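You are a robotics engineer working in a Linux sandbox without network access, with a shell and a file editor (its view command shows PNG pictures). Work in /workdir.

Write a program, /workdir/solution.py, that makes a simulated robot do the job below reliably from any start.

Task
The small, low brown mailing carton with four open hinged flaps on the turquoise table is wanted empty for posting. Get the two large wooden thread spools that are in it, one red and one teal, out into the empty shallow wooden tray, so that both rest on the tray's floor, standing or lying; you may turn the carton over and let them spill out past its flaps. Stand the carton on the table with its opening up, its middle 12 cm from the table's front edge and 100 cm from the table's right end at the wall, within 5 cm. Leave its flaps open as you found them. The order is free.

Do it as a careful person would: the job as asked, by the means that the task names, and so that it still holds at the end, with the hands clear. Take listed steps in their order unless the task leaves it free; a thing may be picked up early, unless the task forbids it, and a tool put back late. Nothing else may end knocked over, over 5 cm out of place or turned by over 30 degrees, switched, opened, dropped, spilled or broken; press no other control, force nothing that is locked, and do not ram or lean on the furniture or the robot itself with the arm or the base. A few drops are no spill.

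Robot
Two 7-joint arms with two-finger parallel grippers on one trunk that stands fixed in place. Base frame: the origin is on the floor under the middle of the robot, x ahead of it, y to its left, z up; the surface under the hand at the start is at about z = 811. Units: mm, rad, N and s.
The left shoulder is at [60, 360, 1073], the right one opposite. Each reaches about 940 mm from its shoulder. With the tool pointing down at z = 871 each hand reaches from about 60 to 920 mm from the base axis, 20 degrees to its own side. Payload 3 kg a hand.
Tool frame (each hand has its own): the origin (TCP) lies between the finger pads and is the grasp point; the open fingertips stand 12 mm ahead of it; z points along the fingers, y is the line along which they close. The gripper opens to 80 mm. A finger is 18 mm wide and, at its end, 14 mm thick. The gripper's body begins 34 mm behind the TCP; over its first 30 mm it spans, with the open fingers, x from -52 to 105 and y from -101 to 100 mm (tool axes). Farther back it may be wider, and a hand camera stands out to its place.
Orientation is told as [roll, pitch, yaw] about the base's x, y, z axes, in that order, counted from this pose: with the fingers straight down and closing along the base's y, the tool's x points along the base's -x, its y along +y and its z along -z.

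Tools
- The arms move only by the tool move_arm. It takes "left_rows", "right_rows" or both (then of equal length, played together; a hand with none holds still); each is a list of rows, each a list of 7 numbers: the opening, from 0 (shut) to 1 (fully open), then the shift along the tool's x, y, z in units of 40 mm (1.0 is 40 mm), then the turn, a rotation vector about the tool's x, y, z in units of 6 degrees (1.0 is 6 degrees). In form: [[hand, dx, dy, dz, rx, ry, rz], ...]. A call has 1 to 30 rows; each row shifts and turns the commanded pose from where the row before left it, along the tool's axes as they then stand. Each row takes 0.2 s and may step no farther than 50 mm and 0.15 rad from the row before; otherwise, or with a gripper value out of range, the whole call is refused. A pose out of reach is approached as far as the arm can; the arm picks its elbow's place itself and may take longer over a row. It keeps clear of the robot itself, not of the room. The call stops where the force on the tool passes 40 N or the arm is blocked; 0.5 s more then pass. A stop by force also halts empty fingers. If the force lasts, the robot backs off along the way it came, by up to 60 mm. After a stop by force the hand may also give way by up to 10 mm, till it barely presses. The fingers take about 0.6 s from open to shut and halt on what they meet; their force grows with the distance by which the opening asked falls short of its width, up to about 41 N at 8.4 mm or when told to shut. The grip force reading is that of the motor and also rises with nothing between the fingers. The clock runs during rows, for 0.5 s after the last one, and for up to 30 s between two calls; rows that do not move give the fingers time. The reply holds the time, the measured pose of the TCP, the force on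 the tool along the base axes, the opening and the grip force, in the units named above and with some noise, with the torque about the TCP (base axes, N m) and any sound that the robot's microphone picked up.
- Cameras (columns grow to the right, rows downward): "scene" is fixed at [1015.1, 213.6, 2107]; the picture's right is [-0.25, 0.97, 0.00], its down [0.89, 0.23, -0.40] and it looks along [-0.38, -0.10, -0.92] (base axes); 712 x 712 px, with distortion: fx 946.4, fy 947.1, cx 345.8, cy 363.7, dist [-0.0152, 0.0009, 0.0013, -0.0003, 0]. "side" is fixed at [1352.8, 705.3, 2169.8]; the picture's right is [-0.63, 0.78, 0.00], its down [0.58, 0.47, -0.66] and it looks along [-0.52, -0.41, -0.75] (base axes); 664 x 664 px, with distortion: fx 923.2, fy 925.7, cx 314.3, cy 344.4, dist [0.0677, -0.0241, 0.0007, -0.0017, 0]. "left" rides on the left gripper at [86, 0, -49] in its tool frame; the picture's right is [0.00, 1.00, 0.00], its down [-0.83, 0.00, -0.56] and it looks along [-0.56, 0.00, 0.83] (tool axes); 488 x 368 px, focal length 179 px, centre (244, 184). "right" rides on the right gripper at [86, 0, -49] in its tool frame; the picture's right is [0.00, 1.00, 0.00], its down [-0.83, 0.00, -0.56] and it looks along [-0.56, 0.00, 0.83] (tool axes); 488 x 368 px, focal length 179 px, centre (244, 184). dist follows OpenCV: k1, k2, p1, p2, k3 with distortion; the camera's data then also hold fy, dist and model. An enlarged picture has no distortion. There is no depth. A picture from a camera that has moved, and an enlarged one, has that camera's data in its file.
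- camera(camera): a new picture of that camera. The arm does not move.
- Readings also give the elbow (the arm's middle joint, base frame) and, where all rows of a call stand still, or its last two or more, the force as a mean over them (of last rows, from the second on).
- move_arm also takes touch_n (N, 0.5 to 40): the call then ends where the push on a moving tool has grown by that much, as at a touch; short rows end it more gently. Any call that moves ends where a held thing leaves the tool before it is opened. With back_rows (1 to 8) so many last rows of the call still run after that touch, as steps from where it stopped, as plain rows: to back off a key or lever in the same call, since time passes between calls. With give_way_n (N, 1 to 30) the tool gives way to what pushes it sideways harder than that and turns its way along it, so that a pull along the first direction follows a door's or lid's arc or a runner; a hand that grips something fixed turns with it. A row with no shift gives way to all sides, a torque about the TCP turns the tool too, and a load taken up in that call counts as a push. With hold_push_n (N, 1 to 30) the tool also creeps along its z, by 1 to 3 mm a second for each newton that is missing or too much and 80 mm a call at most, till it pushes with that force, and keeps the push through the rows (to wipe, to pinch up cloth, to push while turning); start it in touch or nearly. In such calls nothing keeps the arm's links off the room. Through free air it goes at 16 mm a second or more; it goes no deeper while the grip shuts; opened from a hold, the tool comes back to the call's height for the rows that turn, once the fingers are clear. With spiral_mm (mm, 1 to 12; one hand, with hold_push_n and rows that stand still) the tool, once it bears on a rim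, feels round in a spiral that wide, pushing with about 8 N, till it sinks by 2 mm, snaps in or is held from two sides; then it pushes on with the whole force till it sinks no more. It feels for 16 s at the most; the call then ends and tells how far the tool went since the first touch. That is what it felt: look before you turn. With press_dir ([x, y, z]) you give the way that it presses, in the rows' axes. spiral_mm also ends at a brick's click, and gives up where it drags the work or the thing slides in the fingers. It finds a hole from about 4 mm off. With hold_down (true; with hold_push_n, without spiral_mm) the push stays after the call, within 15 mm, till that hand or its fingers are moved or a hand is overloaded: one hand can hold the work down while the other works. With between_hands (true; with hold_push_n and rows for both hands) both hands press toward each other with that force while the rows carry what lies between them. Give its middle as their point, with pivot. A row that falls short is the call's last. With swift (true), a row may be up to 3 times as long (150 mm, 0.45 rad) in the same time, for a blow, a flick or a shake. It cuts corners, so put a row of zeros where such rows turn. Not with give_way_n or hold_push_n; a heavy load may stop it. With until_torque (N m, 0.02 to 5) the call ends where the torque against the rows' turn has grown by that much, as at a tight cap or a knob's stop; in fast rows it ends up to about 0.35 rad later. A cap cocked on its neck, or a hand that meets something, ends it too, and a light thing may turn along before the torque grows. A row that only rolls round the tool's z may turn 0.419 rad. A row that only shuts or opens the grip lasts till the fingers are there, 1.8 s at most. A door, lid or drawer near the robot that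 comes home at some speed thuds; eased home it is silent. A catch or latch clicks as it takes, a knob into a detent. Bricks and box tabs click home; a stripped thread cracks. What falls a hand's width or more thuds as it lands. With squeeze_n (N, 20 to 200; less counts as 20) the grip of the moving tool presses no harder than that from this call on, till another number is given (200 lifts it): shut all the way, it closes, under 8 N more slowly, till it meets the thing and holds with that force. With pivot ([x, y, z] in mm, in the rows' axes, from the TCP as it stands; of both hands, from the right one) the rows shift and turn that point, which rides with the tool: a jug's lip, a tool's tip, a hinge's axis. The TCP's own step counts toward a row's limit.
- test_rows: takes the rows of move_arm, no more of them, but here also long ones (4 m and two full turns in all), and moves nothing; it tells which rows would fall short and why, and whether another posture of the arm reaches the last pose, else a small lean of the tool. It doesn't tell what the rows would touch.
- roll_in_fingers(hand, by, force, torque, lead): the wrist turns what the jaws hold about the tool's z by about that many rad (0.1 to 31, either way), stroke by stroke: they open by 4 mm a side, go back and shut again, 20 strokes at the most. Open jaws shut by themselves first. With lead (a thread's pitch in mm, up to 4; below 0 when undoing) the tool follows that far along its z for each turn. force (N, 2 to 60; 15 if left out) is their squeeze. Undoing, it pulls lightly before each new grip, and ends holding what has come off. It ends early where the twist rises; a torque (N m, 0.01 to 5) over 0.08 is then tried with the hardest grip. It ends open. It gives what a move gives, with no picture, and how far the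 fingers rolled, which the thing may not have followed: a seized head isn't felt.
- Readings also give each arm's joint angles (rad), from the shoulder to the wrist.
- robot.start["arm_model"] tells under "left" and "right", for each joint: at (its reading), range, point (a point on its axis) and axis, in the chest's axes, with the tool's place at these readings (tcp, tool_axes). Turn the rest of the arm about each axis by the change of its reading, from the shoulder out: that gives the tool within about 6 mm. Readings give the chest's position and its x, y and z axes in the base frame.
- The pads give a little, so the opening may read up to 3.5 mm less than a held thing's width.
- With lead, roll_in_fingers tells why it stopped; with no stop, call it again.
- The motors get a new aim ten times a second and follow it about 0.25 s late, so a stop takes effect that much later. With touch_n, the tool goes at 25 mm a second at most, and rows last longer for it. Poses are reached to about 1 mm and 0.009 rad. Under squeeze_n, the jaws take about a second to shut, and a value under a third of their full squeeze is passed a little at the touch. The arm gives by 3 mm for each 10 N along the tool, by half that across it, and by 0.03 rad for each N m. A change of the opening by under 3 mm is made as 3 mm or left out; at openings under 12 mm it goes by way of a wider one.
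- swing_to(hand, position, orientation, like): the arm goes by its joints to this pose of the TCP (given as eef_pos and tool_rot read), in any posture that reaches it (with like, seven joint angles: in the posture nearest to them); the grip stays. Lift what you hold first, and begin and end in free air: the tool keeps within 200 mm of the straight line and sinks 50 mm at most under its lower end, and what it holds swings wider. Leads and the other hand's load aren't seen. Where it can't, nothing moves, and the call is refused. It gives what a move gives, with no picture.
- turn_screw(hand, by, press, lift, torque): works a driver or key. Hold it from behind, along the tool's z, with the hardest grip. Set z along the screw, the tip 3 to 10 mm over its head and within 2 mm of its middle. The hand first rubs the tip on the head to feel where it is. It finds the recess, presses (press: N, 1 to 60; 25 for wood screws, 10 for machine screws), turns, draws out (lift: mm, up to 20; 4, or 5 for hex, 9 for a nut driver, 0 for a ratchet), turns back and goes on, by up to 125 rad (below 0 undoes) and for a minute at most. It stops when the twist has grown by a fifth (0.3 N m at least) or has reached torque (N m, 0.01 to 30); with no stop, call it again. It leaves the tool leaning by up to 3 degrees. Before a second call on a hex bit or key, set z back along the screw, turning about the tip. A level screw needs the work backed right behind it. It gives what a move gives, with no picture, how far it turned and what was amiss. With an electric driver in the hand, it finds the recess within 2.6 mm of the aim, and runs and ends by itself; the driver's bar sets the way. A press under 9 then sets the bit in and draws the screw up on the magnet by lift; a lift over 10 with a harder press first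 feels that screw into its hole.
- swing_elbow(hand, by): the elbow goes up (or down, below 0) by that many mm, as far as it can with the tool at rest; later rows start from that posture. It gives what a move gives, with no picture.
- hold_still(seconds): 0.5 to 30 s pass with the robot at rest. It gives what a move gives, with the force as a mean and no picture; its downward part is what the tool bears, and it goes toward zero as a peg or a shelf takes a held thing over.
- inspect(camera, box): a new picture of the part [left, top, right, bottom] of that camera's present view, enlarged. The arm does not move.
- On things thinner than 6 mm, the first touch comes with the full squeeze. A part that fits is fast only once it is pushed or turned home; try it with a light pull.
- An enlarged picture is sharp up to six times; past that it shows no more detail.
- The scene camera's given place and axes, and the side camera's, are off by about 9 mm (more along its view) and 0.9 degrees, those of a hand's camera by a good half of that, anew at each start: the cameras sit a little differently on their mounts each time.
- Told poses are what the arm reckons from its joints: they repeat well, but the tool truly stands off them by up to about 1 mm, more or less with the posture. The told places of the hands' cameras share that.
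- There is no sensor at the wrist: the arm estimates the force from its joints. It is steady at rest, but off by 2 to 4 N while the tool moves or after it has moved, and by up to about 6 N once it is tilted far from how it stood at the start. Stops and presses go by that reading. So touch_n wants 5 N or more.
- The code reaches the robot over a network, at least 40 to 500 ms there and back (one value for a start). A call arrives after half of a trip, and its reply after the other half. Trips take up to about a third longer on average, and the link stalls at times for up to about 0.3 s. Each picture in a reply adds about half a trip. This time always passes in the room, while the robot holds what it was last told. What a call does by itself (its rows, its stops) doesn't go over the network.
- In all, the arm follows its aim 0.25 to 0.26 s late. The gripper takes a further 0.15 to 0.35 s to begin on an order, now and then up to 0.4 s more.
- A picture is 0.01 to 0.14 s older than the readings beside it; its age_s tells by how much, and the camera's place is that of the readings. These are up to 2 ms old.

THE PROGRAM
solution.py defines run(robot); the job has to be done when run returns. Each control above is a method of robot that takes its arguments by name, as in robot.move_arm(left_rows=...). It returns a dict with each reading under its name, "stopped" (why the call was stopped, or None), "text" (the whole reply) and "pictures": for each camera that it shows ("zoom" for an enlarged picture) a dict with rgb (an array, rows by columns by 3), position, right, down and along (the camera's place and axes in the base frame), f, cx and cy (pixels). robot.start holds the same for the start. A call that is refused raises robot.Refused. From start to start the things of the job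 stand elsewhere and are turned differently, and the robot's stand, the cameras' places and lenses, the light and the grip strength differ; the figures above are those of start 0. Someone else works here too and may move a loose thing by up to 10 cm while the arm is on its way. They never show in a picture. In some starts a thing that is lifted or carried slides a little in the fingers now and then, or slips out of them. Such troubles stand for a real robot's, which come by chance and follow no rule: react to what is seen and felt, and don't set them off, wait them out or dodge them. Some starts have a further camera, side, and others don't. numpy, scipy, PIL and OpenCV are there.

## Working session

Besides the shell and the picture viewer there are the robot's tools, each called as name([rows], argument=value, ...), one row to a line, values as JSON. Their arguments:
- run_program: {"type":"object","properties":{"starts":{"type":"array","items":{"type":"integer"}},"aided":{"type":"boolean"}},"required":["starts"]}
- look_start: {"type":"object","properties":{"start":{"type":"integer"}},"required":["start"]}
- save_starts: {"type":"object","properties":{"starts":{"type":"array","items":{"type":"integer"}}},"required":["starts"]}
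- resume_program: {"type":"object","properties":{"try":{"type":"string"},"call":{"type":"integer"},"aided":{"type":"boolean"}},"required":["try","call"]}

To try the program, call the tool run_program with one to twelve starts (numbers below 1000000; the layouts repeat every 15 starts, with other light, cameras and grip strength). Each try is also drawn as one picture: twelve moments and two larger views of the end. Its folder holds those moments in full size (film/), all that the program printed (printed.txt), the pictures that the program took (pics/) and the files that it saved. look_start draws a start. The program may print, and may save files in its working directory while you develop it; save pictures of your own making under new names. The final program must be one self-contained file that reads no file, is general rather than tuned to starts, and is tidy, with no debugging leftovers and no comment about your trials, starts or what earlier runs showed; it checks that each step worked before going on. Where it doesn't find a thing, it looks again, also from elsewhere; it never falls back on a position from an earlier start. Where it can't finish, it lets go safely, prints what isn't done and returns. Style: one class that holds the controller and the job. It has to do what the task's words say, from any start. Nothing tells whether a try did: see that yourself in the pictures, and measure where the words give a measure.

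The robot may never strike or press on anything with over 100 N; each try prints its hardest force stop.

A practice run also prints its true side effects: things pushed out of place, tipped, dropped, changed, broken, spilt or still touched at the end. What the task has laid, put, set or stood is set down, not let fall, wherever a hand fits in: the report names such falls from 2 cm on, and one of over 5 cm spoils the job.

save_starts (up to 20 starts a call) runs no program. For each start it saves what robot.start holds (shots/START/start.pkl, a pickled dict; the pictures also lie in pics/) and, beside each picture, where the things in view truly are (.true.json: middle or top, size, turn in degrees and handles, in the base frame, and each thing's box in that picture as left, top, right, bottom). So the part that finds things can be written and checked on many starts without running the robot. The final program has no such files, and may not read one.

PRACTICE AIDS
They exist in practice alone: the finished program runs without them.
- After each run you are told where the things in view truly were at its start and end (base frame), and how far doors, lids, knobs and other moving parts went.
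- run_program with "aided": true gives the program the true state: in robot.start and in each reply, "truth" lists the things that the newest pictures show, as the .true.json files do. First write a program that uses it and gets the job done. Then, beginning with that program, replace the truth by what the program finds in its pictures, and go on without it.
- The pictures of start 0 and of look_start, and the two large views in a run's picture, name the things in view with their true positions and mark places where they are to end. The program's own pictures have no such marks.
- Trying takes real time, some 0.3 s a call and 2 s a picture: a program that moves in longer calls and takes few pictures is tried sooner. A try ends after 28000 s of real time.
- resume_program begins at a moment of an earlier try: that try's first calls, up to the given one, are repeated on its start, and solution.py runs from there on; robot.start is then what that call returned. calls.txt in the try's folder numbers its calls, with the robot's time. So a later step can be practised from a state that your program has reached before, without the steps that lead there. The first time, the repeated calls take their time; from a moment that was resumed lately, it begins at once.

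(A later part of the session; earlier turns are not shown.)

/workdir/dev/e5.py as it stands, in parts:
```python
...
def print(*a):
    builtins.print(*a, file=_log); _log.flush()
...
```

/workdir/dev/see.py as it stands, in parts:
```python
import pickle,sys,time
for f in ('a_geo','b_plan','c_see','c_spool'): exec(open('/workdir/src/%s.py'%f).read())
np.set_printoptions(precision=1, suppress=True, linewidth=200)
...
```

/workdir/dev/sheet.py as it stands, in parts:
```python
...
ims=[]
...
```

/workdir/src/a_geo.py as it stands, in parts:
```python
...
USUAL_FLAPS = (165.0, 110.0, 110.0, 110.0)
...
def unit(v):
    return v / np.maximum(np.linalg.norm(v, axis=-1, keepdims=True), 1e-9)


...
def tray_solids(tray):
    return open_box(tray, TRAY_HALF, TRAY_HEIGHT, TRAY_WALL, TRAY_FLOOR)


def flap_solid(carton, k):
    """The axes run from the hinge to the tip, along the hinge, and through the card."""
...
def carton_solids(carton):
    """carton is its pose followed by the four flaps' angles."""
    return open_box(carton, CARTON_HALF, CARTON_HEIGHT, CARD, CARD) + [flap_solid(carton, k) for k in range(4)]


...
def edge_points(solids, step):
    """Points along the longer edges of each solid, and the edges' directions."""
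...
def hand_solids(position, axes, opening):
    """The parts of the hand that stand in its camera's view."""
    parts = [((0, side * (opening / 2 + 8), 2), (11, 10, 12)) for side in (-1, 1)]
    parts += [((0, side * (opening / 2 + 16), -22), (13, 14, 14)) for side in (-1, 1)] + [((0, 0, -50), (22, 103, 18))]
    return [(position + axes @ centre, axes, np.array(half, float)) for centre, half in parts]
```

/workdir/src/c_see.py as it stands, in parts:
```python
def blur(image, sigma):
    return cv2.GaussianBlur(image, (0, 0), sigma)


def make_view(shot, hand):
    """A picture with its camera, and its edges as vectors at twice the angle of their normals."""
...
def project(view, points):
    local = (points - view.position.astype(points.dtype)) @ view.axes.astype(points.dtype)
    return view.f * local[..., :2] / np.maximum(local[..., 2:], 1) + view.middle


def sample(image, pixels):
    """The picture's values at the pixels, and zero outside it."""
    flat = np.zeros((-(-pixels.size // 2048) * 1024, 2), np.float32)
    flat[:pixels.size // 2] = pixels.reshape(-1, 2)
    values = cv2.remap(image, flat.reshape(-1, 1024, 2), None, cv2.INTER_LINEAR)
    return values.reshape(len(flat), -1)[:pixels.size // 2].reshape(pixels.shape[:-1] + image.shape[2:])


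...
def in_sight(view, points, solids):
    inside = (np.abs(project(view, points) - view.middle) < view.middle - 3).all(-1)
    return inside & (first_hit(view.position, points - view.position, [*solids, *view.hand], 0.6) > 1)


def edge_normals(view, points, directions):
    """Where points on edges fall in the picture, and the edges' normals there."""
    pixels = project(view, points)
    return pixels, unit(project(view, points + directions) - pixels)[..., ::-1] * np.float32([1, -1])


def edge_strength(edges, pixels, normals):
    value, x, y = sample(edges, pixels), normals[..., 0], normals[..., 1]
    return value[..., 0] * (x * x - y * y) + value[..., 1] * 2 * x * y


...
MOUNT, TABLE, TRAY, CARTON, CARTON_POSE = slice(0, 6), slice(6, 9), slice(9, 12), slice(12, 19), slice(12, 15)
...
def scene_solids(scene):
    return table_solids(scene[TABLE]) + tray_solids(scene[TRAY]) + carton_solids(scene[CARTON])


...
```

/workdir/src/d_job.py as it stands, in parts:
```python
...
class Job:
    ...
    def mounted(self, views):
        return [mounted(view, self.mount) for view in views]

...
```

```bash
cd /workdir && cat src/d_job.py src/e_run.py src/x_log.py src/x_t1.py dev/mk.sh
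```

```text
PARKED = np.array([330.0, 560.0, 1220.0])                   # the left hand, out of the way
SURVEY_SPOTS = [[(520, -400), (520, 30)], [(440, -330), (440, 170)], [(580, -430), (580, -50)]]
SURVEY_Z, LOOK_Z = TABLE_Z + 390.0, TABLE_Z + 270.0
PLACE_TOLERANCE, FLAP_TOLERANCE = 20.0, 8.0
LEAST_SUPPORT = 0.55                                        # of a thing's edges in the pictures
MOST_STEPS, MOST_SPOOL_STEPS = 40, 30


class Job:
    """Looks, takes the next step that is due, and looks again, till nothing is left to do."""

    def __init__(self, robot):
        self.robot = robot
        self.reading = robot.start
        self.opening = {hand: min(robot.start[hand + '_width'], 80.0) for hand in ('left', 'right')}
        self.rng = np.random.default_rng(0)
        self.scene = np.zeros(CARTON.stop)
        self.mount, self.table, self.tray, self.carton = (self.scene[part] for part in (MOUNT, TABLE, TRAY, CARTON))
        self.flaps_found = None
        self.spools = []
        self.grasp = None               # the last spool taken, and the plan by which it was
        self.stalls = 0                 # tries at the spools since one of them last moved
        self.spare_turns = [25.0, -25.0, -25.0]

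    # Moving

    def pose(self, hand='right'):
        turn = Rotation.from_euler('xyz', self.reading[hand + '_tool_rot']).as_matrix()
        return np.array(self.reading[hand + '_eef_pos'], float), turn @ tool_axes(0.0)

    def rows(self, poses, hand='right'):
        poses = [self.pose(hand), *poses]
        return [[self.opening[hand] / 80, *map(float, (b - a) @ old / 40),
                 *map(float, Rotation.from_matrix(old.T @ new).as_rotvec(degrees=True) / 6)]
                for (a, old), (b, new) in zip(poses, poses[1:])]

    @staticmethod
    def line(start, end, step):
        """Poses on a straight line, turning the way round that the wrist can go."""
        first, last = tool_angles(start[1]), tool_angles(end[1])
        count = int(np.ceil(max(np.linalg.norm(end[0] - start[0]) / step, np.abs(last - first).sum() / 8.2, 1)))
        return [(start[0] + (end[0] - start[0]) * s, tool_axes(*(first + (last - first) * s)))
                for s in np.arange(1, count + 1) / count]

    def follow(self, poses, step=48.0, hand='right', **options):
        """Go through the poses. Returns whether the way was gone to its end."""
        poses = [pose for a, b in zip([self.pose(hand), *poses], poses) for pose in self.line(a, b, step)]
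        for i in range(0, len(poses), 30):
            self.reading = self.robot.move_arm(**{hand + '_rows': self.rows(poses[i:i + 30], hand)}, **options)
            if self.reading['stopped'] or np.linalg.norm(self.pose(hand)[0] - poses[i:i + 30][-1][0]) > 8:
                return False
        return True

    def move(self, position, step=48.0, **options):
        return self.follow([(position, self.pose()[1])], step, **options)

    def route(self, position, axes):
        """A line through the free air above the things, drawn in where it would leave the arm's reach."""
        poses = self.line(self.pose(), (position, axes), 40)
        return [(p + unit((SHOULDER - p) * [1, 1, 0]) * 1.1 * wrist(p, a)[2], a) for p, a in poses]

    def grip(self, opening):
        """Set the jaws and return the width that they come to."""
        self.opening['right'] = float(opening)
        self.follow([self.pose()])
        return self.reading['right_width']

    def holding(self):
        return self.opening['right'] == 0 and self.reading['right_width'] > 25

    def way_in(self, plan):
        """From the free air to where the plan's last straight way begins."""
        begin = plan.position + plan.way
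        return self.route(overhead(begin, plan.axes), plan.axes) + [(begin, plan.axes)]

    def approach(self, plan, short_by):
        """Come along the plan's way, and stop so many mm before its end."""
        if not self.holding():
            self.opening['right'] = float(plan.opening)
        return self.follow(self.way_in(plan)) and self.follow([(plan.position + short_by * unit(plan.way), plan.axes)], 25)

    def leave(self, position):
        """Go out by way of the position, and on up into the free air."""
        axes = self.pose()[1]
        return self.follow([(position, axes), (overhead(position, axes), axes)], 25)

    def first_reachable(self, plans, least_gap):
        for plan in [plan for plan in plans if plan.gap >= least_gap][:4]:
            poses = self.way_in(plan)[::-3][::-1] + getattr(plan, 'poses', [(plan.position, plan.axes)])[::-4][::-1]
            if 'every row is in reach' in self.robot.test_rows(right_rows=self.rows(poses[-30:]))['text']:
                return plan
        return None

    # Looking

    def picture(self):
        position, axes = self.pose()
        hand = hand_solids(position, axes, self.reading['right_width'])
        if self.holding():
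            hand.append((position + 18 * axes[:, 2], axes, np.full(3, 40.0)))
        return make_view(self.robot.camera(camera='right')['pictures']['right'], hand)

    def view_from(self, position, axes):
        if not self.holding():
            self.opening['right'] = 80.0
        poses = self.route(position, axes)
        self.follow(poses + poses[-1:])
        return self.picture()

    def views_round(self, place, yaws, z=LOOK_Z):
        """Pictures of a place from several sides, beginning with the yaw that is nearest."""
        backward = tool_angles(self.pose()[1])[0] > np.mean(yaws)
        return [self.view_from(np.array([*place[:2], z]) - 30 * heading(yaw), tool_axes(yaw)) for yaw in yaws[::-1 if backward else 1]]

    def close_views(self):
        """The views of the tray and those of the carton."""
        stops = [(self.tray, (0.0, 150.0)), (self.carton, (-35.0, 85.0, 205.0))]
        order = sorted(range(2), key=lambda i: np.linalg.norm(stops[i][0][:2] - self.pose()[0][:2]))
        views = {i: self.views_round(*stops[i]) for i in order}
        return views[0], views[1]

    def mounted(self, views):
        return [mounted(view, self.mount) for view in views]

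    def support(self, views, solids):
        return edge_support(self.mounted(views), solids, scene_solids(self.scene))

    def settle_fit(self, tray_views, carton_views, more_views, free):
        """Finish fitting the scene, flaps included. Returns whether the pictures bear it out."""
        self.carton[:] = scan_flaps(self.mounted(carton_views), self.carton)
        self.scene[:] = fit_scene(tray_views + carton_views + more_views, self.scene, free, [3, 2, 2, 1.5, 1.5, 1.2, 1.2])
        return min(self.support(tray_views, tray_solids(self.tray)),
                   self.support(carton_views, carton_solids(self.carton))) > LEAST_SUPPORT

    def survey(self):
        """Find the table, the tray and the carton from high up, and where the camera truly sits."""
        for spots in SURVEY_SPOTS:
            wide = [self.view_from(np.array([*spot, SURVEY_Z]), tool_axes(0.0, 0.0, 15.0)) for spot in spots]
            table = find_table(self.mounted(wide))
            if table is None:
                continue
            self.table[:] = table
            self.tray[:], self.carton[:] = find_tray_and_carton(self.mounted(wide), table)
            self.scene[:] = fit_scene(wide, self.scene, [TABLE, TRAY, CARTON_POSE], [6, 5, 4, 3, 2])
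            tray_views, carton_views = self.close_views()
            self.scene[:] = fit_scene(wide + tray_views + carton_views, self.scene, [MOUNT, TABLE, TRAY, CARTON_POSE],
                                      [8, 6, 6, 5, 4, 3, 3, 2])
            if self.settle_fit(tray_views, carton_views, wide, [MOUNT, TABLE, TRAY, CARTON]):
                self.locate_spools(tray_views + carton_views)
                return True
            self.mount[:] = 0
        return False

    def look(self):
        """Find everything again near where it last was, or else afresh."""
        tray_views, carton_views = self.close_views()
        self.tray[:] = match_nearby(self.mounted(tray_views), self.tray, tray_solids(np.zeros(3)))
        self.carton[:3] = match_nearby(self.mounted(carton_views), self.carton, carton_solids([0, 0, 0, *self.carton[3:]]))
        self.scene[:] = fit_scene(tray_views + carton_views, self.scene, [TRAY, CARTON_POSE], [6, 5, 4, 3, 2])
        if not self.settle_fit(tray_views, carton_views, [], [TRAY, CARTON]):
            return self.survey()
        self.locate_spools(tray_views + carton_views)
        return True

    def locate_spools(self, views):
        """Find the spools; while one is missing, look from more sides and then along the table."""
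        colours = {RED, TEAL} - ({self.grasp[0].colour} if self.holding() else set())
        views = [with_odds(view, self.scene) for view in views]
        between = (self.tray + self.carton[:3]) / 2
        side = spin(self.table[2]) @ [0, 230, 0]
        further = [[(self.carton, (25.0, 145.0)), (between, (-10.0, 170.0))],
                   [(foot(self.tray) - 0.8 * side, (-60.0, 90.0)), (foot(self.carton) + side, (-40.0, 100.0))]]
        self.spools = find_spools(views, self.scene, colours, self.rng)
        while len(self.spools) < len(colours) and further:
            views += [with_odds(view, self.scene) for stop in further.pop(0) for view in self.views_round(*stop)]
            self.spools = find_spools(views, self.scene, colours, self.rng)

    def spool_still_there(self, spool):
        seen = refine_spool([with_odds(self.picture(), self.scene)], spool, True, self.rng)
        return seen.outline < 4 or (np.linalg.norm(seen.centre - spool.centre) < 5 and seen.sharpness > 0.3)

    def still_there(self, solids):
        return self.support([self.picture()], solids) > 0.3

    # The state of the job

    def in_carton(self, spool):
        return (np.abs(in_frame(self.carton, spool.centre)) < [*CARTON_HALF, CARTON_HEIGHT]).all()

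    def in_tray(self, spool):
        return (np.abs(in_frame(self.tray, spool.centre)) < [*TRAY_HALF, TRAY_FLOOR + SPOOL_HALF + 6]).all()

    def others(self, spool):
        return [other for other in self.spools if other.colour != spool.colour]

    def surroundings(self):
        return [clutter_solid(self.table), wall_solid(self.table), *tray_solids(self.tray)]

    def obstacles(self, spool, give):
        """What the hand keeps off on its way to a spool, if it may push the flaps back by give."""
        carton = self.carton.copy()
        carton[3:] = np.maximum(carton[3:], np.minimum(self.flaps_found + give, 170) * (give > 0))
        return [table_solids(self.table)[0], *self.surroundings(),
                *(funnel_solids(carton) if self.in_carton(spool) else carton_solids(self.carton))]

    def misplacement(self):
        return np.linalg.norm(in_frame(self.table, foot(self.carton))[:2] - [FROM_EDGE, FROM_END])

    def undone(self):
        faults = ['the %s spool is not seen in the tray' % name for colour, name in ((RED, 'red'), (TEAL, 'teal'))
                  if not any(spool.colour == colour and self.in_tray(spool) for spool in self.spools)]
        if self.misplacement() > 2 * PLACE_TOLERANCE:
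            faults.append('the carton is %.0f mm from its place' % self.misplacement())
        if np.abs(self.carton[3:] - self.flaps_found).max() > FLAP_TOLERANCE:
            faults.append('a flap does not stand as it was found')
        return faults

    # The steps. Each returns whether it found something to try; the next look tells how it went.

    def fetch(self, spools, give, least_gap):
        """Pinch the spool that is easiest to take, and bring it to the tray."""
        options = []
        for spool in spools:
            plan = self.first_reachable(plan_grasp(spool, self.others(spool), self.obstacles(spool, give), self.rng), least_gap)
            if plan:
                options.append((spool, plan))
        if not options:
            return False
        spool, plan = self.grasp = min(options, key=lambda option: option[1].cost)
        if self.approach(plan, 45) and self.spool_still_there(spool) and self.move(plan.position, touch_n=7):
            if self.grip(0) < 25:
                self.grip(plan.opening)
        if not self.leave(plan.position + plan.way) and not self.holding():
            self.leave(plan.position + plan.way)
        if self.holding():
            self.deliver()
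        return True

    def deliver(self):
        spool, grasp = self.grasp
        solids = [solid for solid in self.surroundings() if solid[0][2] + solid[2][2] > TABLE_Z + 20] + carton_solids(self.carton)
        plan = self.first_reachable(plan_setting(spool, grasp, self.tray, self.others(spool), solids, self.rng), 5)
        if plan is None:
            self.put_back()
        elif self.approach(plan, 100) and self.still_there(tray_solids(self.tray)):
            self.set_down(plan, 28)
        elif self.pose()[0][2] < plan.position[2] + plan.way[2] - 10:
            self.leave(plan.position + plan.way)
        return True

    def set_down(self, plan, most_early):
        """Lower the spool till it bears, and let go unless that is too far above the planned place."""
        if self.move(plan.position + 30 * UP, touch_n=8):
            for force in (5, 8):
                if self.pose()[0][2] > plan.position[2] + 4 and self.holding():
                    self.move(plan.position - 14 * UP, touch_n=force)
        position = self.pose()[0]
        if position[2] < plan.position[2] + most_early:
            self.grip(plan.opening)
        self.leave(position + plan.way)

    def put_back(self):
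        plan = self.grasp[1]
        self.approach(plan, 60)
        self.set_down(plan, np.inf)

    def rake(self, spools, give, least_gap):
        """Draw a spool that the jaws cannot get at toward the carton's middle with one fingertip."""
        for spool in spools:
            shift = (foot(self.carton) - spool.centre) * [1, 1, 0]
            if np.linalg.norm(shift) < 12:
                continue
            plan = self.first_reachable(plan_rake(spool, shift, self.others(spool), self.obstacles(spool, give), self.rng), least_gap)
            if plan is None:
                continue
            if (self.approach(plan, 35) and self.spool_still_there(spool) and self.move(plan.position, touch_n=8)
                    and not self.move(plan.position - 2 * HOVER * UP, touch_n=5)):
                self.move(self.pose()[0] + plan.stroke, 2.5, hold_push_n=10, press_dir=(-UP @ plan.axes).tolist())
                self.move(self.pose()[0] + HOVER * UP)
            self.leave(plan.position + plan.way)
            return True
        return False

    def lead_flap(self, path, flaps, skews, opening):
        """Take one of the flaps between the fingers and go through the carton's states with it."""
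        loose = [spool for spool in self.spools if not self.in_carton(spool)]
        plan = self.first_reachable(plan_flap_holds(path, flaps, skews, self.surroundings(), loose), 5)
        if plan is None:
            return False
        if self.approach(plan, 70) and self.still_there(carton_solids(self.carton)) and self.move(plan.position, touch_n=7):
            if self.grip(opening) > 1.5:
                self.follow(plan.poses[1:])
                self.carton[:] = path[np.argmin([np.linalg.norm(position - self.pose()[0]) for position, _ in plan.poses])]
            self.grip(plan.opening)
        position, axes = self.pose()
        self.leave(position + axes @ (plan.way @ plan.axes))
        return True

    def slide_carton(self, place, turn=0.0):
        """Slide the carton by an upright flap to a place that is given in the table's frame."""
        goal = [*(foot(self.table) + spin(self.table[2]) @ [*place, 0])[:2], self.carton[2] + turn]
        loose = [spool for spool in self.spools if not self.in_carton(spool)]
        path = plan_slide(self.carton.copy(), goal, self.table, self.surroundings(), loose)
        return path is not None and self.lead_flap(path, np.flatnonzero(np.abs(self.carton[3:] - 90) < 50), [0], 0)

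    def bring_near(self, turn=0.0):
        """Give the arm an easier reach into the carton: close to the table's edge and to the tray."""
        here = in_frame(self.table, foot(self.carton))[:2]
        carton, tray = (in_frame(self.table, edge_points(solids, 12)[0])[:, 1] for solids in (
            carton_solids(self.carton + turn * np.eye(7)[2]), tray_solids(self.tray)))
        room = carton.min() - tray.max() - 5
        place = np.array([80.0, here[1] - (room if turn else max(room, 0))])
        return bool(turn or np.linalg.norm(place - here) > 40) and self.slide_carton(place, turn)

    def restore_flap(self, only_inward=False):
        changes = self.flaps_found - self.carton[3:]
        for k in np.flatnonzero((changes if only_inward else np.abs(changes)) > FLAP_TOLERANCE):
            for share in (1, 0.5):
                path = np.linspace(self.carton, self.carton + np.eye(7)[3 + k] * share * (changes[k] + 2 * np.sign(changes[k])), 9)
                if self.lead_flap(path, [k], [0, -15, 15], 13):
                    return True
        return False

    def place_carton(self):
        """A carton that lies across the table is kept a little short of the things behind it."""
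        short = 12 * abs(heading(self.carton[2] - self.table[2])[1])
        return self.misplacement() > PLACE_TOLERANCE and any(
            self.slide_carton([FROM_EDGE - short - x, FROM_END - y]) for x, y in ((0, 0), (3, 12), (15, 25)))

    def empty_carton(self):
        waiting = [spool for spool in self.spools if not self.in_tray(spool)]
        inside = [spool for spool in waiting if self.in_carton(spool)]
        if not waiting:
            return False
        if self.restore_flap(only_inward=True):
            return True
        for give, least_gap in ((0, 2.5), (15, 2.0), (35, 0.0), (35, -2.0))[self.stalls // 2:]:
            if self.fetch(waiting, give, max(least_gap, 2.0)) or (inside and self.bring_near()) or self.rake(inside, give, least_gap):
                return True
        while inside and self.spare_turns:
            if self.bring_near(self.spare_turns.pop(0)):
                self.stalls = 0
                return True
        return False

    def work(self):
        """Do the job and return what is left undone."""
        self.follow([(PARKED, tool_axes(0.0))], hand='left')
        if not self.survey():
            return ['the tray and the carton were not found']
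        self.flaps_found = self.carton[3:].copy()
        for step in range(MOST_STEPS):
            before = self.spools
            if not ((self.holding() and self.deliver()) or (step < MOST_SPOOL_STEPS and self.empty_carton())
                    or self.restore_flap() or self.place_carton()):
                break
            if not self.look():
                return ['the tray or the carton was lost from sight']
            moved = any(np.linalg.norm(a.centre - b.centre) > 6 for a in before for b in self.spools if a.colour == b.colour)
            self.stalls = 0 if moved else self.stalls + 1
        return self.undone()

    def run(self):
        try:
            undone = self.work()
        except self.robot.Refused as refusal:
            undone = ['the robot refused a call: %s' % refusal]
        if self.holding():
            self.put_back()
        print('Not done: %s.' % '; '.join(undone) if undone else 'Done.')
def run(robot):
    Job(robot).run()
import pickle, time
np.set_printoptions(precision=1, suppress=True, linewidth=200)
_log = open('log.txt', 'w')
def note(*a): print(*a, file=_log, flush=True)
def named(truth, name): return [t for t in truth or [] if t['name'] == name]


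class Logged(Job):
    seen = None
    shots = []
    flaps = {}

    def follow(self, poses, step=48.0, hand='right', **options):
        ok = super().follow(poses, step, hand, **options)
        p, R = self.pose(hand)
        r = self.reading
        note('    go', hand[0], p, tool_angles(R), 'err', p - poses[-1][0], 'w', r[hand + '_width'], 'F', r[hand + '_contact_force'], 't', r['clock'],
             (r['stopped'] or '')[:90], 'THUD' if 'thud' in r['text'] else '', 'SHORT' if not ok and not r['stopped'] else '')
        s = self.state(r)
        if s != self.seen: note('        truth', s)
        self.seen = s
        return ok

    def state(self, r):
        T = r.get('truth')
        out = [t['centre'] + [t['yaw'], t['tilt']] for t in named(T, 'large wooden thread spool')]
        out += ['C'] + [t['centre'] + [t['yaw'], t['tilt']] for t in named(T, 'mailing carton')]
        out += [round(t['now']) for n in ('front', 'right', 'back', 'left') for t in named(T, 'mailing carton %s flap' % n)]
        return str(out + ['T'] + [t['top'][:2] for t in named(T, 'wool tray') if 'top' in t]).replace('.0', '')

    def picture(self):
        cam = self.robot.camera
        class R:
            def __getattr__(s, n): return getattr(real, n)
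            def camera(s, **k):
                r = cam(**k); self.shots.append(dict(shot=r['pictures']['right'], truth=r.get('truth'), scene=self.scene.copy(), t=self.reading['clock'])); return r
        real, self.robot = self.robot, R()
        v = super().picture()
        self.robot = real
        self.shots[-1]['hand'] = v.hand
        return v

    def support(self, views, solids):
        s = super().support(views, solids); note('  support %.2f' % s, 'tray' if len(solids) == 5 else 'carton', len(views), 'shot', len(self.shots) - 1); return s

    def locate_spools(self, views):
        n = len(self.shots) - len(views)
        super().locate_spools(views)
        T = sum([s['truth'] or [] for s in self.shots[n:]], [])
        for s in self.shots[n:]: s['look'] = (n, self.scene.copy())
        c = named(T, 'mailing carton')
        note('LOOK', n, len(self.shots) - n, 'tray', self.tray, 'carton', self.carton, 'err', np.r_[self.carton[:2] - c[-1]['centre'][:2]] if c else '')
        for s in self.spools:
            t = min(named(T, 'large wooden thread spool'), key=lambda t: np.linalg.norm(s.centre - t['centre']), default=None)
            note('  spool', 'RT'[s.colour], 'tray' if self.in_tray(s) else in_frame(self.carton, s.centre), np.round(s.axis @ spin(self.carton[2]), 2).tolist(),
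                 'c %.1f s %.2f' % (s.by_colour, s.sharpness), *(('err', s.centre - t['centre'], 'tilt', t['tilt']) if t else ()))

    def spool_still_there(self, spool):
        global refine_spool
        real = refine_spool
        def spy(*a):
            s = real(*a); note('  last look shift', s.centre - spool.centre, 'c %.1f s %.2f outline %.1f' % (s.by_colour, s.sharpness, s.outline), 'shot', len(self.shots) - 1); return s
        refine_spool = spy
        ok = super().spool_still_there(spool)
        refine_spool = real
        if not ok: note('  MOVED')
        return ok

    def first_reachable(self, plans, least_gap):
        plan = super().first_reachable(plans, least_gap)
        kind = 'none' if not plans else 'flap' if hasattr(plans[0], 'poses') else 'rake' if hasattr(plans[0], 'stroke') else 'set' if hasattr(plans[0], 'centre') else 'grasp'
        note('  plan', kind, least_gap, np.array([p.gap for p in plans[:4]]), *(('->', [p is plan for p in plans].index(True), plan.position, tool_angles(plan.axes), round(plan.opening), 'cost %.1f' % plan.cost, getattr(plan, 'stroke', '')) if plan else ('NO',)))
        return plan

    def approach(self, plan, short_by):
        note('ACT', 'flap' if hasattr(plan, 'poses') else 'rake' if hasattr(plan, 'stroke') else 'set' if hasattr(plan, 'centre') else 'grasp', plan.position, tool_angles(plan.axes), 'gap %.1f' % plan.gap)
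        return super().approach(plan, short_by)

    def finish(self):
        note('END', self.undone(), 'miss %.1f' % self.misplacement(), 't', self.reading['clock'], 'pics', len(self.shots))
        pickle.dump(self.shots, open('saved.pkl', 'wb'))
def run(robot):
    j = Logged(robot)
    try:
        j.run()
    finally:
        j.finish()
#!/bin/sh
cd /workdir/src
python3 - "$@" <<'P'
import sys
parts=['a_geo','b_plan','c_see','c_spool','d_job']+(sys.argv[1:] or ['e_run'])
open('/workdir/solution.py','w').write('\n\n\n'.join(open(p+'.py').read().strip('\n') for p in parts)+'\n')
P
python3 -m py_compile /workdir/solution.py
```

```bash
cd /workdir && cat dev/see.py; cat dev/sheet.py; cat > dev/core.py <<'E'
import sys, pickle, numpy as np
exec(''.join(open('/workdir/src/%s.py' % p).read() + '\n' for p in ['a_geo','b_plan','c_see','c_spool','d_job']))
np.set_printoptions(precision=1, suppress=True, linewidth=200)
def load(d):
    S = pickle.load(open('/workdir/runs/%s/saved.pkl' % d, 'rb'))
    return S, [make_view(s['shot'], s['hand']) for s in S]
def draw(view, scene, spools=(), z=2):
    v = mounted(view, scene[MOUNT])
    im = cv2.resize(np.uint8(v.rgb), None, fx=z, fy=z, interpolation=cv2.INTER_CUBIC)
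    solids = scene_solids(scene)
    pts, _ = edge_points(solids, 6)
    for p in project(v, pts[in_sight(v, pts, solids)]):
        cv2.circle(im, tuple(int(round(x)) for x in (p + .5) * z - .5), 1, (0, 0, 255), -1)
    for s in spools:
        a = unit(np.cross(s.axis, [0.3, 0.5, 0.2])); b = np.cross(s.axis, a)
        t = np.radians(np.arange(0, 360, 15))[:, None]
        for e in (-28, 28):
            for p in project(v, s.centre + e * s.axis + 19 * (np.cos(t) * a + np.sin(t) * b)):
                cv2.circle(im, tuple(int(round(x)) for x in (p + .5) * z - .5), 1, (0, 255, 0), -1)
    return im
def sheet(ims, cols=2, name='v'):
    while len(ims) % cols: ims.append(0 * ims[0])
    cv2.imwrite('/workdir/view/%s.png' % name, np.vstack([np.hstack(ims[i:i + cols]) for i in range(0, len(ims), cols)])[..., ::-1])
E
cat > dev/t5.py <<'E'
exec(open('/workdir/dev/core.py').read())
S, V = load('015_start0')
scene = S[2]['look'][1].copy()
print(scene)
views = [mounted(v, scene[MOUNT]) for v in V[2:5]]
carton = scene[CARTON].copy()
angles = np.arange(20, 175, 3.)
edges = [blur(view.edges, 2.0) for view in views]
for k in range(4):
    c = carton.copy(); c[3:] = USUAL_FLAPS
    rest = [solid for i, solid in enumerate(carton_solids(c)) if i != 5 + k]
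    sc = []; n = []
    for c[3 + k] in angles:
        flap = flap_solid(c, k)
        points, directions = edge_points([flap], 10)
        sc.append(sum(edge_strength(e, *edge_normals(view, points, directions)) @ in_sight(view, points, [flap, *rest]) for view, e in zip(views, edges)))
        n.append(sum(in_sight(view, points, [flap, *rest]).sum() for view in views))
    print(k, np.round(sc).astype(int)); print('  ', np.array(n))
sheet([draw(v, scene, z=1.5) for v in V[2:6]])
E
python3 dev/t5.py
```

```text
import pickle,sys,time
for f in ('a_geo','b_plan','c_see','c_spool'): exec(open('/workdir/src/%s.py'%f).read())
np.set_printoptions(precision=1, suppress=True, linewidth=200)
def load(d):
    S=pickle.load(open(d+'/saved.pkl','rb'))
    for s in S: s['view']=make_view(s['shot'],hand_solids(*s['pose'],s['width']))
    return S
def truth(S,i):
    out={}
    for s in S[:i+1]:
        for t in (s['state'] or [])+s['truth']:
            if t['name']=='turquoise table top': out['table']=[t['top'][0]-350,t['top'][1]-700,0]
            if t['name']=='wool tray' and 'top' in t: out['tray']=[*t['top'][:2],t['yaw']+90]
            if t['name']=='mailing carton': out['c']=[*t['centre'][:2],t['yaw']-90]
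            for k,n in enumerate(('front','right','back','left')):
                if t['name']=='mailing carton %s flap'%n: out[k]=t['now']
    sp=[t for t in S[i]['truth'] if t['name']=='large wooden thread spool']
    return np.r_[np.zeros(6),out['table'],out['tray'],out['c'],[out.get(k,110) for k in range(4)]],sp
def diff(a,b):
    d=a-b; d[[8,14]]=wrap(d[[8,14]]); d[11]=(d[11]+90)%180-90; return d
def draw(views,scene,name='view/v.png',extra=None,scale=1):
    ims=[]
    solids=scene_solids(scene); P,D=edge_points(solids,5)
    for v in views:
        v=mounted(v,scene[MOUNT]); im=cv2.resize(v.rgb[...,::-1].astype(np.uint8),None,fx=scale,fy=scale,interpolation=cv2.INTER_CUBIC)
        for pts,col in [(P[in_sight(v,P,solids)&(P[:,2]>810)],(0,255,0)),(edge_points(v.hand,2)[0],(255,0,255))]+([(extra,(255,255,0))] if extra is not None else []):
            for x,y in (project(v,pts)+.5)*scale-.5:
                if 0<=x<im.shape[1]-1 and 0<=y<im.shape[0]-1: im[int(round(y)),int(round(x))]=col
        ims.append(im)
    n=3 if scale==1 else 2
    while len(ims)%n: ims.append(ims[0]*0)
    cv2.imwrite(name,np.vstack([np.hstack(ims[i:i+n]) for i in range(0,len(ims),n)]))
def survey(S):
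    t=time.time()
    V=[s['view'] for s in S[:7]]
    scene=np.zeros(19); W=[mounted(v,scene[MOUNT]) for v in V]
    scene[TABLE]=find_table(W[:2])
    scene[TRAY],scene[CARTON]=find_tray_and_carton(W[:2],scene[TABLE])
    T=truth(S,6)[0]
    print('coarse',diff(scene,T)[6:15],round(time.time()-t,1))
    scene=fit_scene(V[:2],scene,[TABLE,TRAY,slice(12,15)],[6,5,4,3,2])
    scene=fit_scene(V,scene,[slice(0,15)],[8,6,6,5,4,3,3,2])
    scene[CARTON]=scan_flaps([mounted(v,scene[MOUNT]) for v in V[2:5]],scene[CARTON])
    scene=fit_scene(V,scene,[slice(0,19)],[3,2,2,1.5,1.5,1.2,1.2,1.2])
    d=diff(scene,T); W=[mounted(v,scene[MOUNT]) for v in V]
    print('fit mount',np.round(d[:6],2).tolist(),d[6:9],d[9:12],d[12:],round(time.time()-t,1),'support',
          np.round([edge_support(W,f,scene_solids(scene))[0] for f in (tray_solids(scene[TRAY]),carton_solids(scene[CARTON]))],2).tolist())
    return scene
if __name__=='__main__':
    for d in sys.argv[1:]:
        S=load(d); scene=survey(S); pickle.dump(scene,open(d+'/scene.pkl','wb'))
    draw([S[i]['view'] for i in (1,2,3,5)],scene,scale=2)
import pickle,numpy as np,cv2,sys
S=pickle.load(open(sys.argv[1]+'/saved.pkl','rb'))
idx=eval(sys.argv[2]) if len(sys.argv)>2 else range(len(S))
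ims=[]
for i in idx:
    if i>=len(S): continue
    im=S[i]['shot']['rgb'][...,::-1].copy(); cv2.putText(im,'%d %s'%(i,S[i]['tag']),(5,360),0,0.5,(0,255,255),1); ims.append(im)
while len(ims)%3: ims.append(ims[0]*0)
cv2.imwrite('view/v.png',np.vstack([np.hstack(ims[i:i+3]) for i in range(0,len(ims),3)]))
print(len(S))
[   2.4   -0.6   -1.3   -0.1   -0.2   -0.6  488.  -743.8    0.   614.5 -219.5    0.6  602.2   86.7  179.   164.3   25.6  110.2  109.7]
0 [ 52  48  37  32  26  21  20  23  38  55  51  35  38  54  55  49  68  97 102  97  86  83 106 142 146 115 103  96  95  97  95  97 110 124 114  96  86 101  97  98 100 102 108 121 153 164 182 205 223
 211 174 157]
   [263 263 263 263 263 263 263 263 265 265 265 265 263 263 263 263 264 268 264 263 263 256 250 251 256 244 239 237 233 230 228 227 227 227 226 226 227 250 233 234 234 235 234 236 236 237 238 238 239
 239 239 248]
1 [ 42  48  53  53  48  39  32  24  22  34  39  10 -11  -7  -4  -4  -5  -3   2   4   4   8  23  19  11   3   5  13  24  38  41  38  34  28  22  16  15  16  18  14  15  17  18  17  14   9   6   5   6
   6   7  25]
   [206 206 206 206 206 206 206 206 206 209 212 197 177 176 176 176 176 176 176 176 175 173 173 174 147 142 140 138 132 120 108  98  96  93  92  91  92  92  92  73  72  74  74  74  76  75  76  77  93
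  95 112 146]
2 [ 27  26  26  20  17  18  20  24  30  44  54  60  57  52  49  63  73  64  62  59  56  57  63  73  80  84  96 106 123 176 222 184 143 128 114 102  93  93 116 100  96  91  86 101 101 101 101 101 104
 112 120 116]
   [263 263 263 263 263 263 263 263 263 265 265 265 265 263 263 264 265 264 263 263 263 263 263 263 263 265 260 251 247 243 240 238 235 231 228 228 227 226 249 231 231 231 231 235 236 236 237 238 239
 241 241 241]
3 [34 29 23 17 14 13 18 33 25 15  8 10 16 19 28 29 34 36 26 17  6  9 11 13 12 12 13 18 26 65 93 65 41 38 40 39 38 21 19 15 12  8  4  3  3  9 13  9 10 17 12 11]
   [206 206 206 206 206 206 206 208 198 194 192 192 192 192 192 192 191 191 175 162 158 157 157 156 157 158 157 155 153 152 153 152 151 149 149 148 148 131 130 130 129 128 128 127 127 126 129 113 113
 145 130 131]
```

View /workdir/view/v.png

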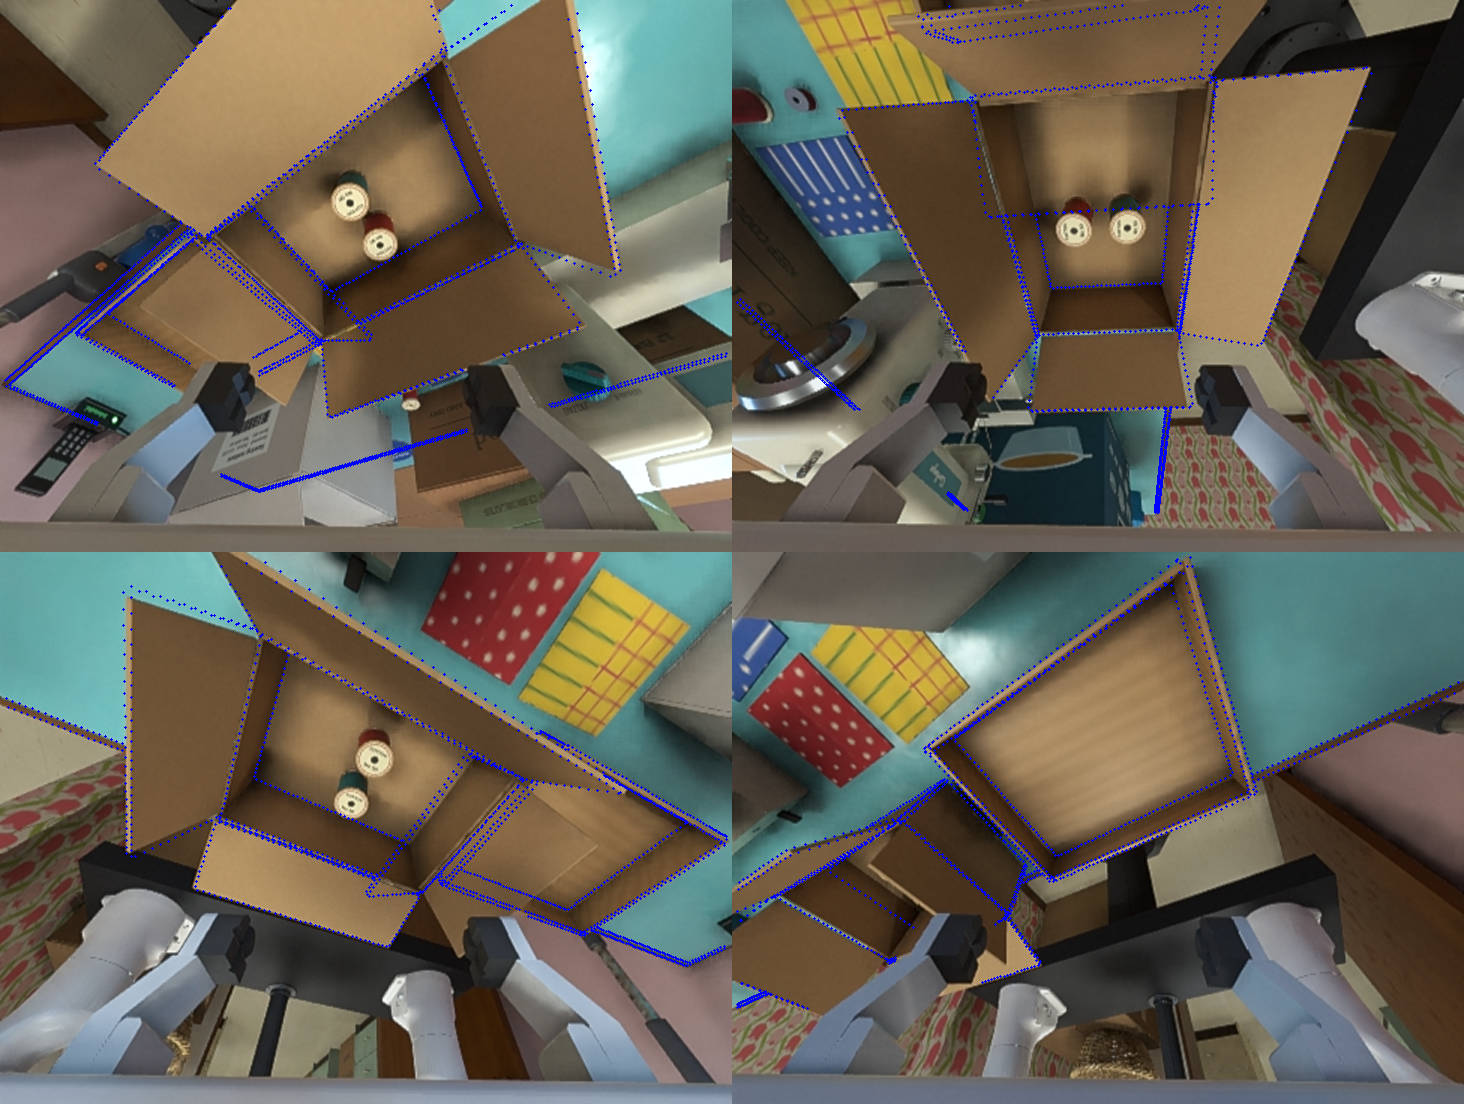

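```bash
cd /workdir && cat > dev/t5.py <<'E'
exec(open('/workdir/dev/core.py').read())
import glob
def flap_scores(views, scene, k, angles):
    carton = scene[CARTON].copy()
    rest = [solid for i, solid in enumerate(carton_solids(carton)) if i != 5 + k] + tray_solids(scene[TRAY])
    face = np.stack(np.meshgrid(np.linspace(-0.8, 0.8, 12), np.linspace(-0.9, 0.9, 20), [0]), -1).reshape(-1, 3)
    out = np.zeros((3, len(angles)))
    for view in views:
        edges = blur(view.edges, 2.0)
        busy = np.linalg.norm(edges, axis=2)
        for i, carton[3 + k] in enumerate(angles):
            flap = centre, axes, half = flap_solid(carton, k)
            points, directions = edge_points([flap], 10)
            seen = in_sight(view, points, [flap, *rest]) & ((points - centre) @ axes[:, 0] > 5 - half[0])
            out[0, i] += edge_strength(edges, *edge_normals(view, points, directions)) @ seen
            out[1, i] += seen.sum()
            inner = centre + face * half @ axes.T
            facing = abs(unit(view.position - centre) @ axes[:, 2])
            out[2, i] += facing * sample(busy, project(view, inner)) @ in_sight(view, inner, rest)
    return out
angles = np.arange(20, 175, 3.)
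data = []
for d in ['015_start0', '015_start7']:
    S, V = load(d)
    for n in sorted({s['look'][0] for s in S if 'look' in s}):
        idx = [i for i, s in enumerate(S) if s.get('look', [None])[0] == n]
        scene = S[n]['look'][1].copy()
        T = sum([S[i]['truth'] for i in idx], [])
        true = [[t['now'] for t in T if t['name'] == 'mailing carton %s flap' % nm][-1] for nm in ('front', 'right', 'back', 'left')]
        scene[15:] = true
        data.append((d, n, [mounted(V[i], scene[MOUNT]) for i in idx], scene, true))
for d in sorted(glob.glob('/workdir/runs/014_start*')):
    S = pickle.load(open(d + '/saved.pkl', 'rb')); scene = pickle.load(open(d + '/scene.pkl', 'rb'))
    V = [make_view(s['shot'], hand_solids(*s['pose'], s['width'])) for s in S[2:7]]
    data.append((d[-10:], 2, [mounted(v, scene[MOUNT]) for v in V], scene, scene[15:]))
res = []
for d, n, views, scene, true in data:
    for k in range(4):
        res.append((d, n, k, true[k], flap_scores(views, scene, k, angles)))
pickle.dump(res, open('/workdir/dev/fl.pkl', 'wb'))
for bias, lam in ((0, 0), (0.2, 0), (0.3, 0), (0, .5), (0, 1), (0.2, .5), (0.2, 1), (0.2, 2), (.3, 1), (0, 2)):
    m = []
    for d, n, k, t, o in res:
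        s = o[0] - bias * o[1] - lam * o[2]
        near = np.abs(angles - t) < 5; far = np.abs(angles - t) > 9
        m.append(s[near].max() - s[far].max())
    print(bias, lam, np.sort(m)[:10].round(), 'median', np.median(m).round())
E
time python3 dev/t5.py
```

```text
0 0 [-0. 12. 16. 21. 29. 33. 35. 35. 35. 36.] median 65.0
0.2 0 [-0. 12. 20. 27. 29. 33. 34. 34. 35. 36.] median 64.0
0.3 0 [-0. 13. 19. 29. 32. 33. 33. 34. 35. 36.] median 64.0
0 0.5 [-1. 14. 26. 29. 30. 33. 37. 39. 40. 40.] median 68.0
0 1 [-1. 12. 16. 23. 29. 31. 31. 34. 35. 37.] median 71.0
0.2 0.5 [-1. 15. 25. 29. 37. 38. 41. 42. 44. 44.] median 70.0
0.2 1 [-2. 17. 17. 28. 29. 30. 37. 38. 39. 40.] median 76.0
0.2 2 [-24.  -6.  -3.  15.  20.  21.  22.  22.  23.  27.] median 80.0
0.3 1 [-2. 18. 19. 29. 29. 30. 37. 38. 38. 38.] median 77.0
0 2 [-29. -11. -11.  10.  16.  16.  20.  21.  23.  23.] median 73.0
real	0m21.145s
user	0m20.766s
sys	0m0.332s
```

```bash
cd /workdir && cat > dev/t6.py <<'E'
import pickle, numpy as np
np.set_printoptions(linewidth=250, suppress=True)
res = pickle.load(open('/workdir/dev/fl.pkl', 'rb')); angles = np.arange(20, 175, 3.)
rows = []
for d, n, k, t, o in res:
    s = o[0] - .25 * o[1] - .7 * o[2]
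    near = np.abs(angles - t) < 5; far = np.abs(angles - t) > 9
    rows.append((s[near].max() - s[far].max(), d, n, k, t, angles[far][s[far].argmax()], s))
rows.sort(key=lambda r: r[0])
for r in rows[:6]: print(r[:6])
for r in rows[:2]: print(r[6].round().astype(int))
print([r[:6] for r in rows if r[1:4] == ('015_start0', 2, 1)])
E
python3 dev/t6.py
```

```text
(np.float64(-1.3138432195688452), '015_start7', 28, 3, 110.0, np.float64(122.0))
(np.float64(16.07262187165007), '014_start5', 2, 1, np.float64(108.9689202459457), np.float64(119.0))
(np.float64(26.704151075826765), '014_start1', 2, 3, np.float64(109.56239245715675), np.float64(119.0))
(np.float64(28.775694364741234), '014_start5', 2, 3, np.float64(109.63997883951836), np.float64(119.0))
(np.float64(30.141830473932593), '014_start8', 2, 3, np.float64(108.93107796876119), np.float64(71.0))
(np.float64(39.16687392084407), '014_start8', 2, 1, np.float64(110.45146890384855), np.float64(134.0))
[-128 -135 -131 -124 -106  -81  -67  -74  -77  -80  -76  -66  -56  -44  -57  -73  -78  -78  -75  -76  -73  -66  -68  -63  -60  -57  -46  -38  -32  -27  -19  -14  -12  -11  -12  -15  -27  -29  -32  -36  -39  -40  -41  -41  -41  -41  -41  -42  -41
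  -41  -41  -40]
[-185 -176 -175 -167 -161 -157 -150 -139 -109  -77  -76  -87  -84  -70  -72  -72  -63  -53  -46  -47  -62  -71  -73  -78  -82  -83  -76  -63  -39   -5   11   10    4   -5  -16  -26  -32  -37  -48  -43  -50  -54  -56  -55  -53  -52  -48  -46  -52
  -60  -64  -67]
[(np.float64(59.75776513348285), '015_start0', 2, 1, 110.0, np.float64(122.0))]
```

```bash
cd /workdir && grep -v '^ *truth' runs/015_start7/log.txt | grep -v '^    go' | cut -c1-200; tail -12 runs/015_start7/log.txt | cut -c1-200; cat > dev/t7.py <<'E'
exec(open('/workdir/dev/core.py').read())
S, V = load(sys.argv[1])
idx = eval(sys.argv[2])
sheet([draw(V[i], S[i]['look'][1] if 'look' in S[i] else S[i]['scene'], z=float(sys.argv[3]) if len(sys.argv) > 3 else 1) for i in idx], int(sys.argv[4]) if len(sys.argv) > 4 else 3)
E
python3 dev/t7.py 015_start7 "range(28,33)"
```

```text
  support 0.83 tray 2 shot 6
  support 0.92 carton 3 shot 6
LOOK 2 5 tray [ 658.  -220.9   -0.1] carton [659.2 108.3 180.  164.5 110.4 110.5 110. ] err [-0.8 -1.7]
  spool T [27.8 -0.6 32. ] [0.0, 0.0, 1.0] c 4.5 s 1.17 err [-0.6 -1.1  0. ] tilt 0
  spool R [-28.3  -0.9  32. ] [0.0, 0.0, 1.0] c 5.6 s 1.13 err [-0.5 -0.8  0. ] tilt 0
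  plan grasp 2.5 [7.1 7.1 6.8 7.1] -> 0 [632.9 114.5 851.9] [-24.6  -2.1  17.7] 79 cost 2.2 
  plan grasp 2.5 [7. 7. 7. 7.] -> 0 [685.9 112.2 860.7] [213.7  -8.7  23. ] 76 cost 6.1 
ACT grasp [632.9 114.5 851.9] [-24.6  -2.1  17.7] gap 7.1
  last look shift [ 0.3 -0.3  0. ] c 4.3 s 0.77 outline 31.6 shot 7
  plan set 5 [16.6 16.6 16.6 16.6] -> 0 [ 657.  -220.8  852.6] [-24.6  -2.1  17.7] 80 cost 0.0 
ACT set [ 657.  -220.8  852.6] [-24.6  -2.1  17.7] gap 16.6
  support 0.62 tray 1 shot 8
  support 0.85 tray 2 shot 13
  support 0.91 carton 3 shot 13
LOOK 9 5 tray [ 664.3 -220.8    0. ] carton [659.2 108.5 180.  164.2 110.3 110.4 109.7] err [-0.8 -1.5]
  spool R [-28.6  -0.5  32. ] [0.0, 0.0, 1.0] c 5.2 s 1.06 err [-0.2 -1.   0. ] tilt 0
  spool T tray [0.0, 0.0, 1.0] c 9.0 s 1.05 err [-0.9 -1.   0. ] tilt 0
  plan grasp 2.5 [7.3 7.2 7.1 7.1] -> 0 [688.  106.8 845.6] [159.7   4.6  32.5] 76 cost 3.2 
ACT grasp [688.  106.8 845.6] [159.7   4.6  32.5] gap 7.3
  last look shift [-0.   0.7  0. ] c -0.8 s 1.01 outline 18.3 shot 14
  support 0.90 tray 2 shot 19
  support 0.93 carton 3 shot 19
LOOK 15 5 tray [ 664.4 -220.8    0.1] carton [659.1 108.5 180.  168.  110.3 110.5 109.8] err [-0.9 -1.5]
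  spool R [ 5.2  0.4 32. ] [0.0, 0.0, 1.0] c 5.6 s 1.17 err [-0.1 -0.9  0. ] tilt 0
  spool T tray [0.0, 0.0, 1.0] c 8.0 s 1.02 err [-0.6 -0.8  0. ] tilt 0
  plan grasp 2.5 [7.1 7.  7.1 7.4] -> 0 [654.6 108.3 848.3] [180.2  -0.3  15.4] 77 cost 1.1 
ACT grasp [654.6 108.3 848.3] [180.2  -0.3  15.4] gap 7.1
  last look shift [-0.1  0.   0. ] c 5.2 s 0.98 outline 31.7 shot 20
  plan set 5 [13.5 13.4 10.2 10. ] -> 0 [ 646.3 -306.1  849.4] [116.1  -0.3  15.2] 80 cost 3.4 
ACT set [ 646.3 -306.1  849.4] [116.1  -0.3  15.2] gap 13.5
  support 0.66 tray 1 shot 21
  support 0.89 tray 2 shot 26
  support 0.93 carton 3 shot 26
LOOK 22 5 tray [ 664.6 -220.8    0. ] carton [659.2 108.5 180.  168.3 110.4 110.5 109.8] err [-0.8 -1.5]
  spool R tray [0.0, 0.0, 1.0] c 23.8 s 0.97 err [-1.3 -0.7  0. ] tilt 0
  spool T tray [0.0, 0.0, 1.0] c 8.1 s 1.03 err [-0.7 -1.2  0. ] tilt 0
  plan flap 5 [20.  20.  20.  11.9] -> 0 [659.1 -36.3 970.5] [ -0.  -20.4   0. ] 44 cost 0.0 
ACT flap [659.1 -36.3 970.5] [ -0.  -20.4   0. ] gap 20.0
  support 0.76 carton 1 shot 27
  support 0.88 tray 2 shot 32
  support 0.88 carton 3 shot 32
LOOK 28 5 tray [ 664.6 -220.8    0. ] carton [657.8 252.8 179.9 168.3 109.3 111.3 116.7] err [-1.2 -1.2]
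  spool R tray [0.0, 0.0, 1.0] c 24.0 s 0.90 err [-1.5 -0.4  0. ] tilt 0
  spool T tray [0.0, 0.0, 1.0] c 14.4 s 1.08 err [-0.7 -0.9  0. ] tilt 0
END [] miss 1.6 t 220.9 pics 33
    go r [ 568.5  201.3 1080.8] [-35.1  -0.2   0.1] err [-0.5  0.  -0.2] w 79.9 F [0.1, -2.0, -0.6] t 203.6   
    go r [ 602.2  172.  1080.2] [84.9 -0.1 -0.1] err [ 1.   0.1 -0.8] w 79.9 F [-1.7, -0.1, 0.1] t 207.9   
    go r [ 592.9  174.7 1082.2] [205.2  -0.3  -0.1] err [-0.4 -0.8  1.2] w 79.9 F [-0.3, -1.7, -0.1] t 212.3   
    go r [ 690.5 -234.7 1080.5] [150.1   0.4  -0.1] err [-0.   1.1 -0.5] w 79.9 F [-1.9, -0.9, -0.2] t 215.9   
        truth [[647, -305, 844, -165, 0], [658, -221, 844, -90, 0], 'C', [659, 254, 859, -90, 0], 110, 'T', [665, -220]]
    go r [ 634.7 -221.3 1080.2] [-0.2  0.3 -0.1] err [ 0.1 -0.5 -0.8] w 79.9 F [0.1, -0.7, 0.0] t 220.9   
  support 0.88 tray 2 shot 32
  support 0.88 carton 3 shot 32
LOOK 28 5 tray [ 664.6 -220.8    0. ] carton [657.8 252.8 179.9 168.3 109.3 111.3 116.7] err [-1.2 -1.2]
  spool R tray [0.0, 0.0, 1.0] c 24.0 s 0.90 err [-1.5 -0.4  0. ] tilt 0
  spool T tray [0.0, 0.0, 1.0] c 14.4 s 1.08 err [-0.7 -0.9  0. ] tilt 0
END [] miss 1.6 t 220.9 pics 33
```

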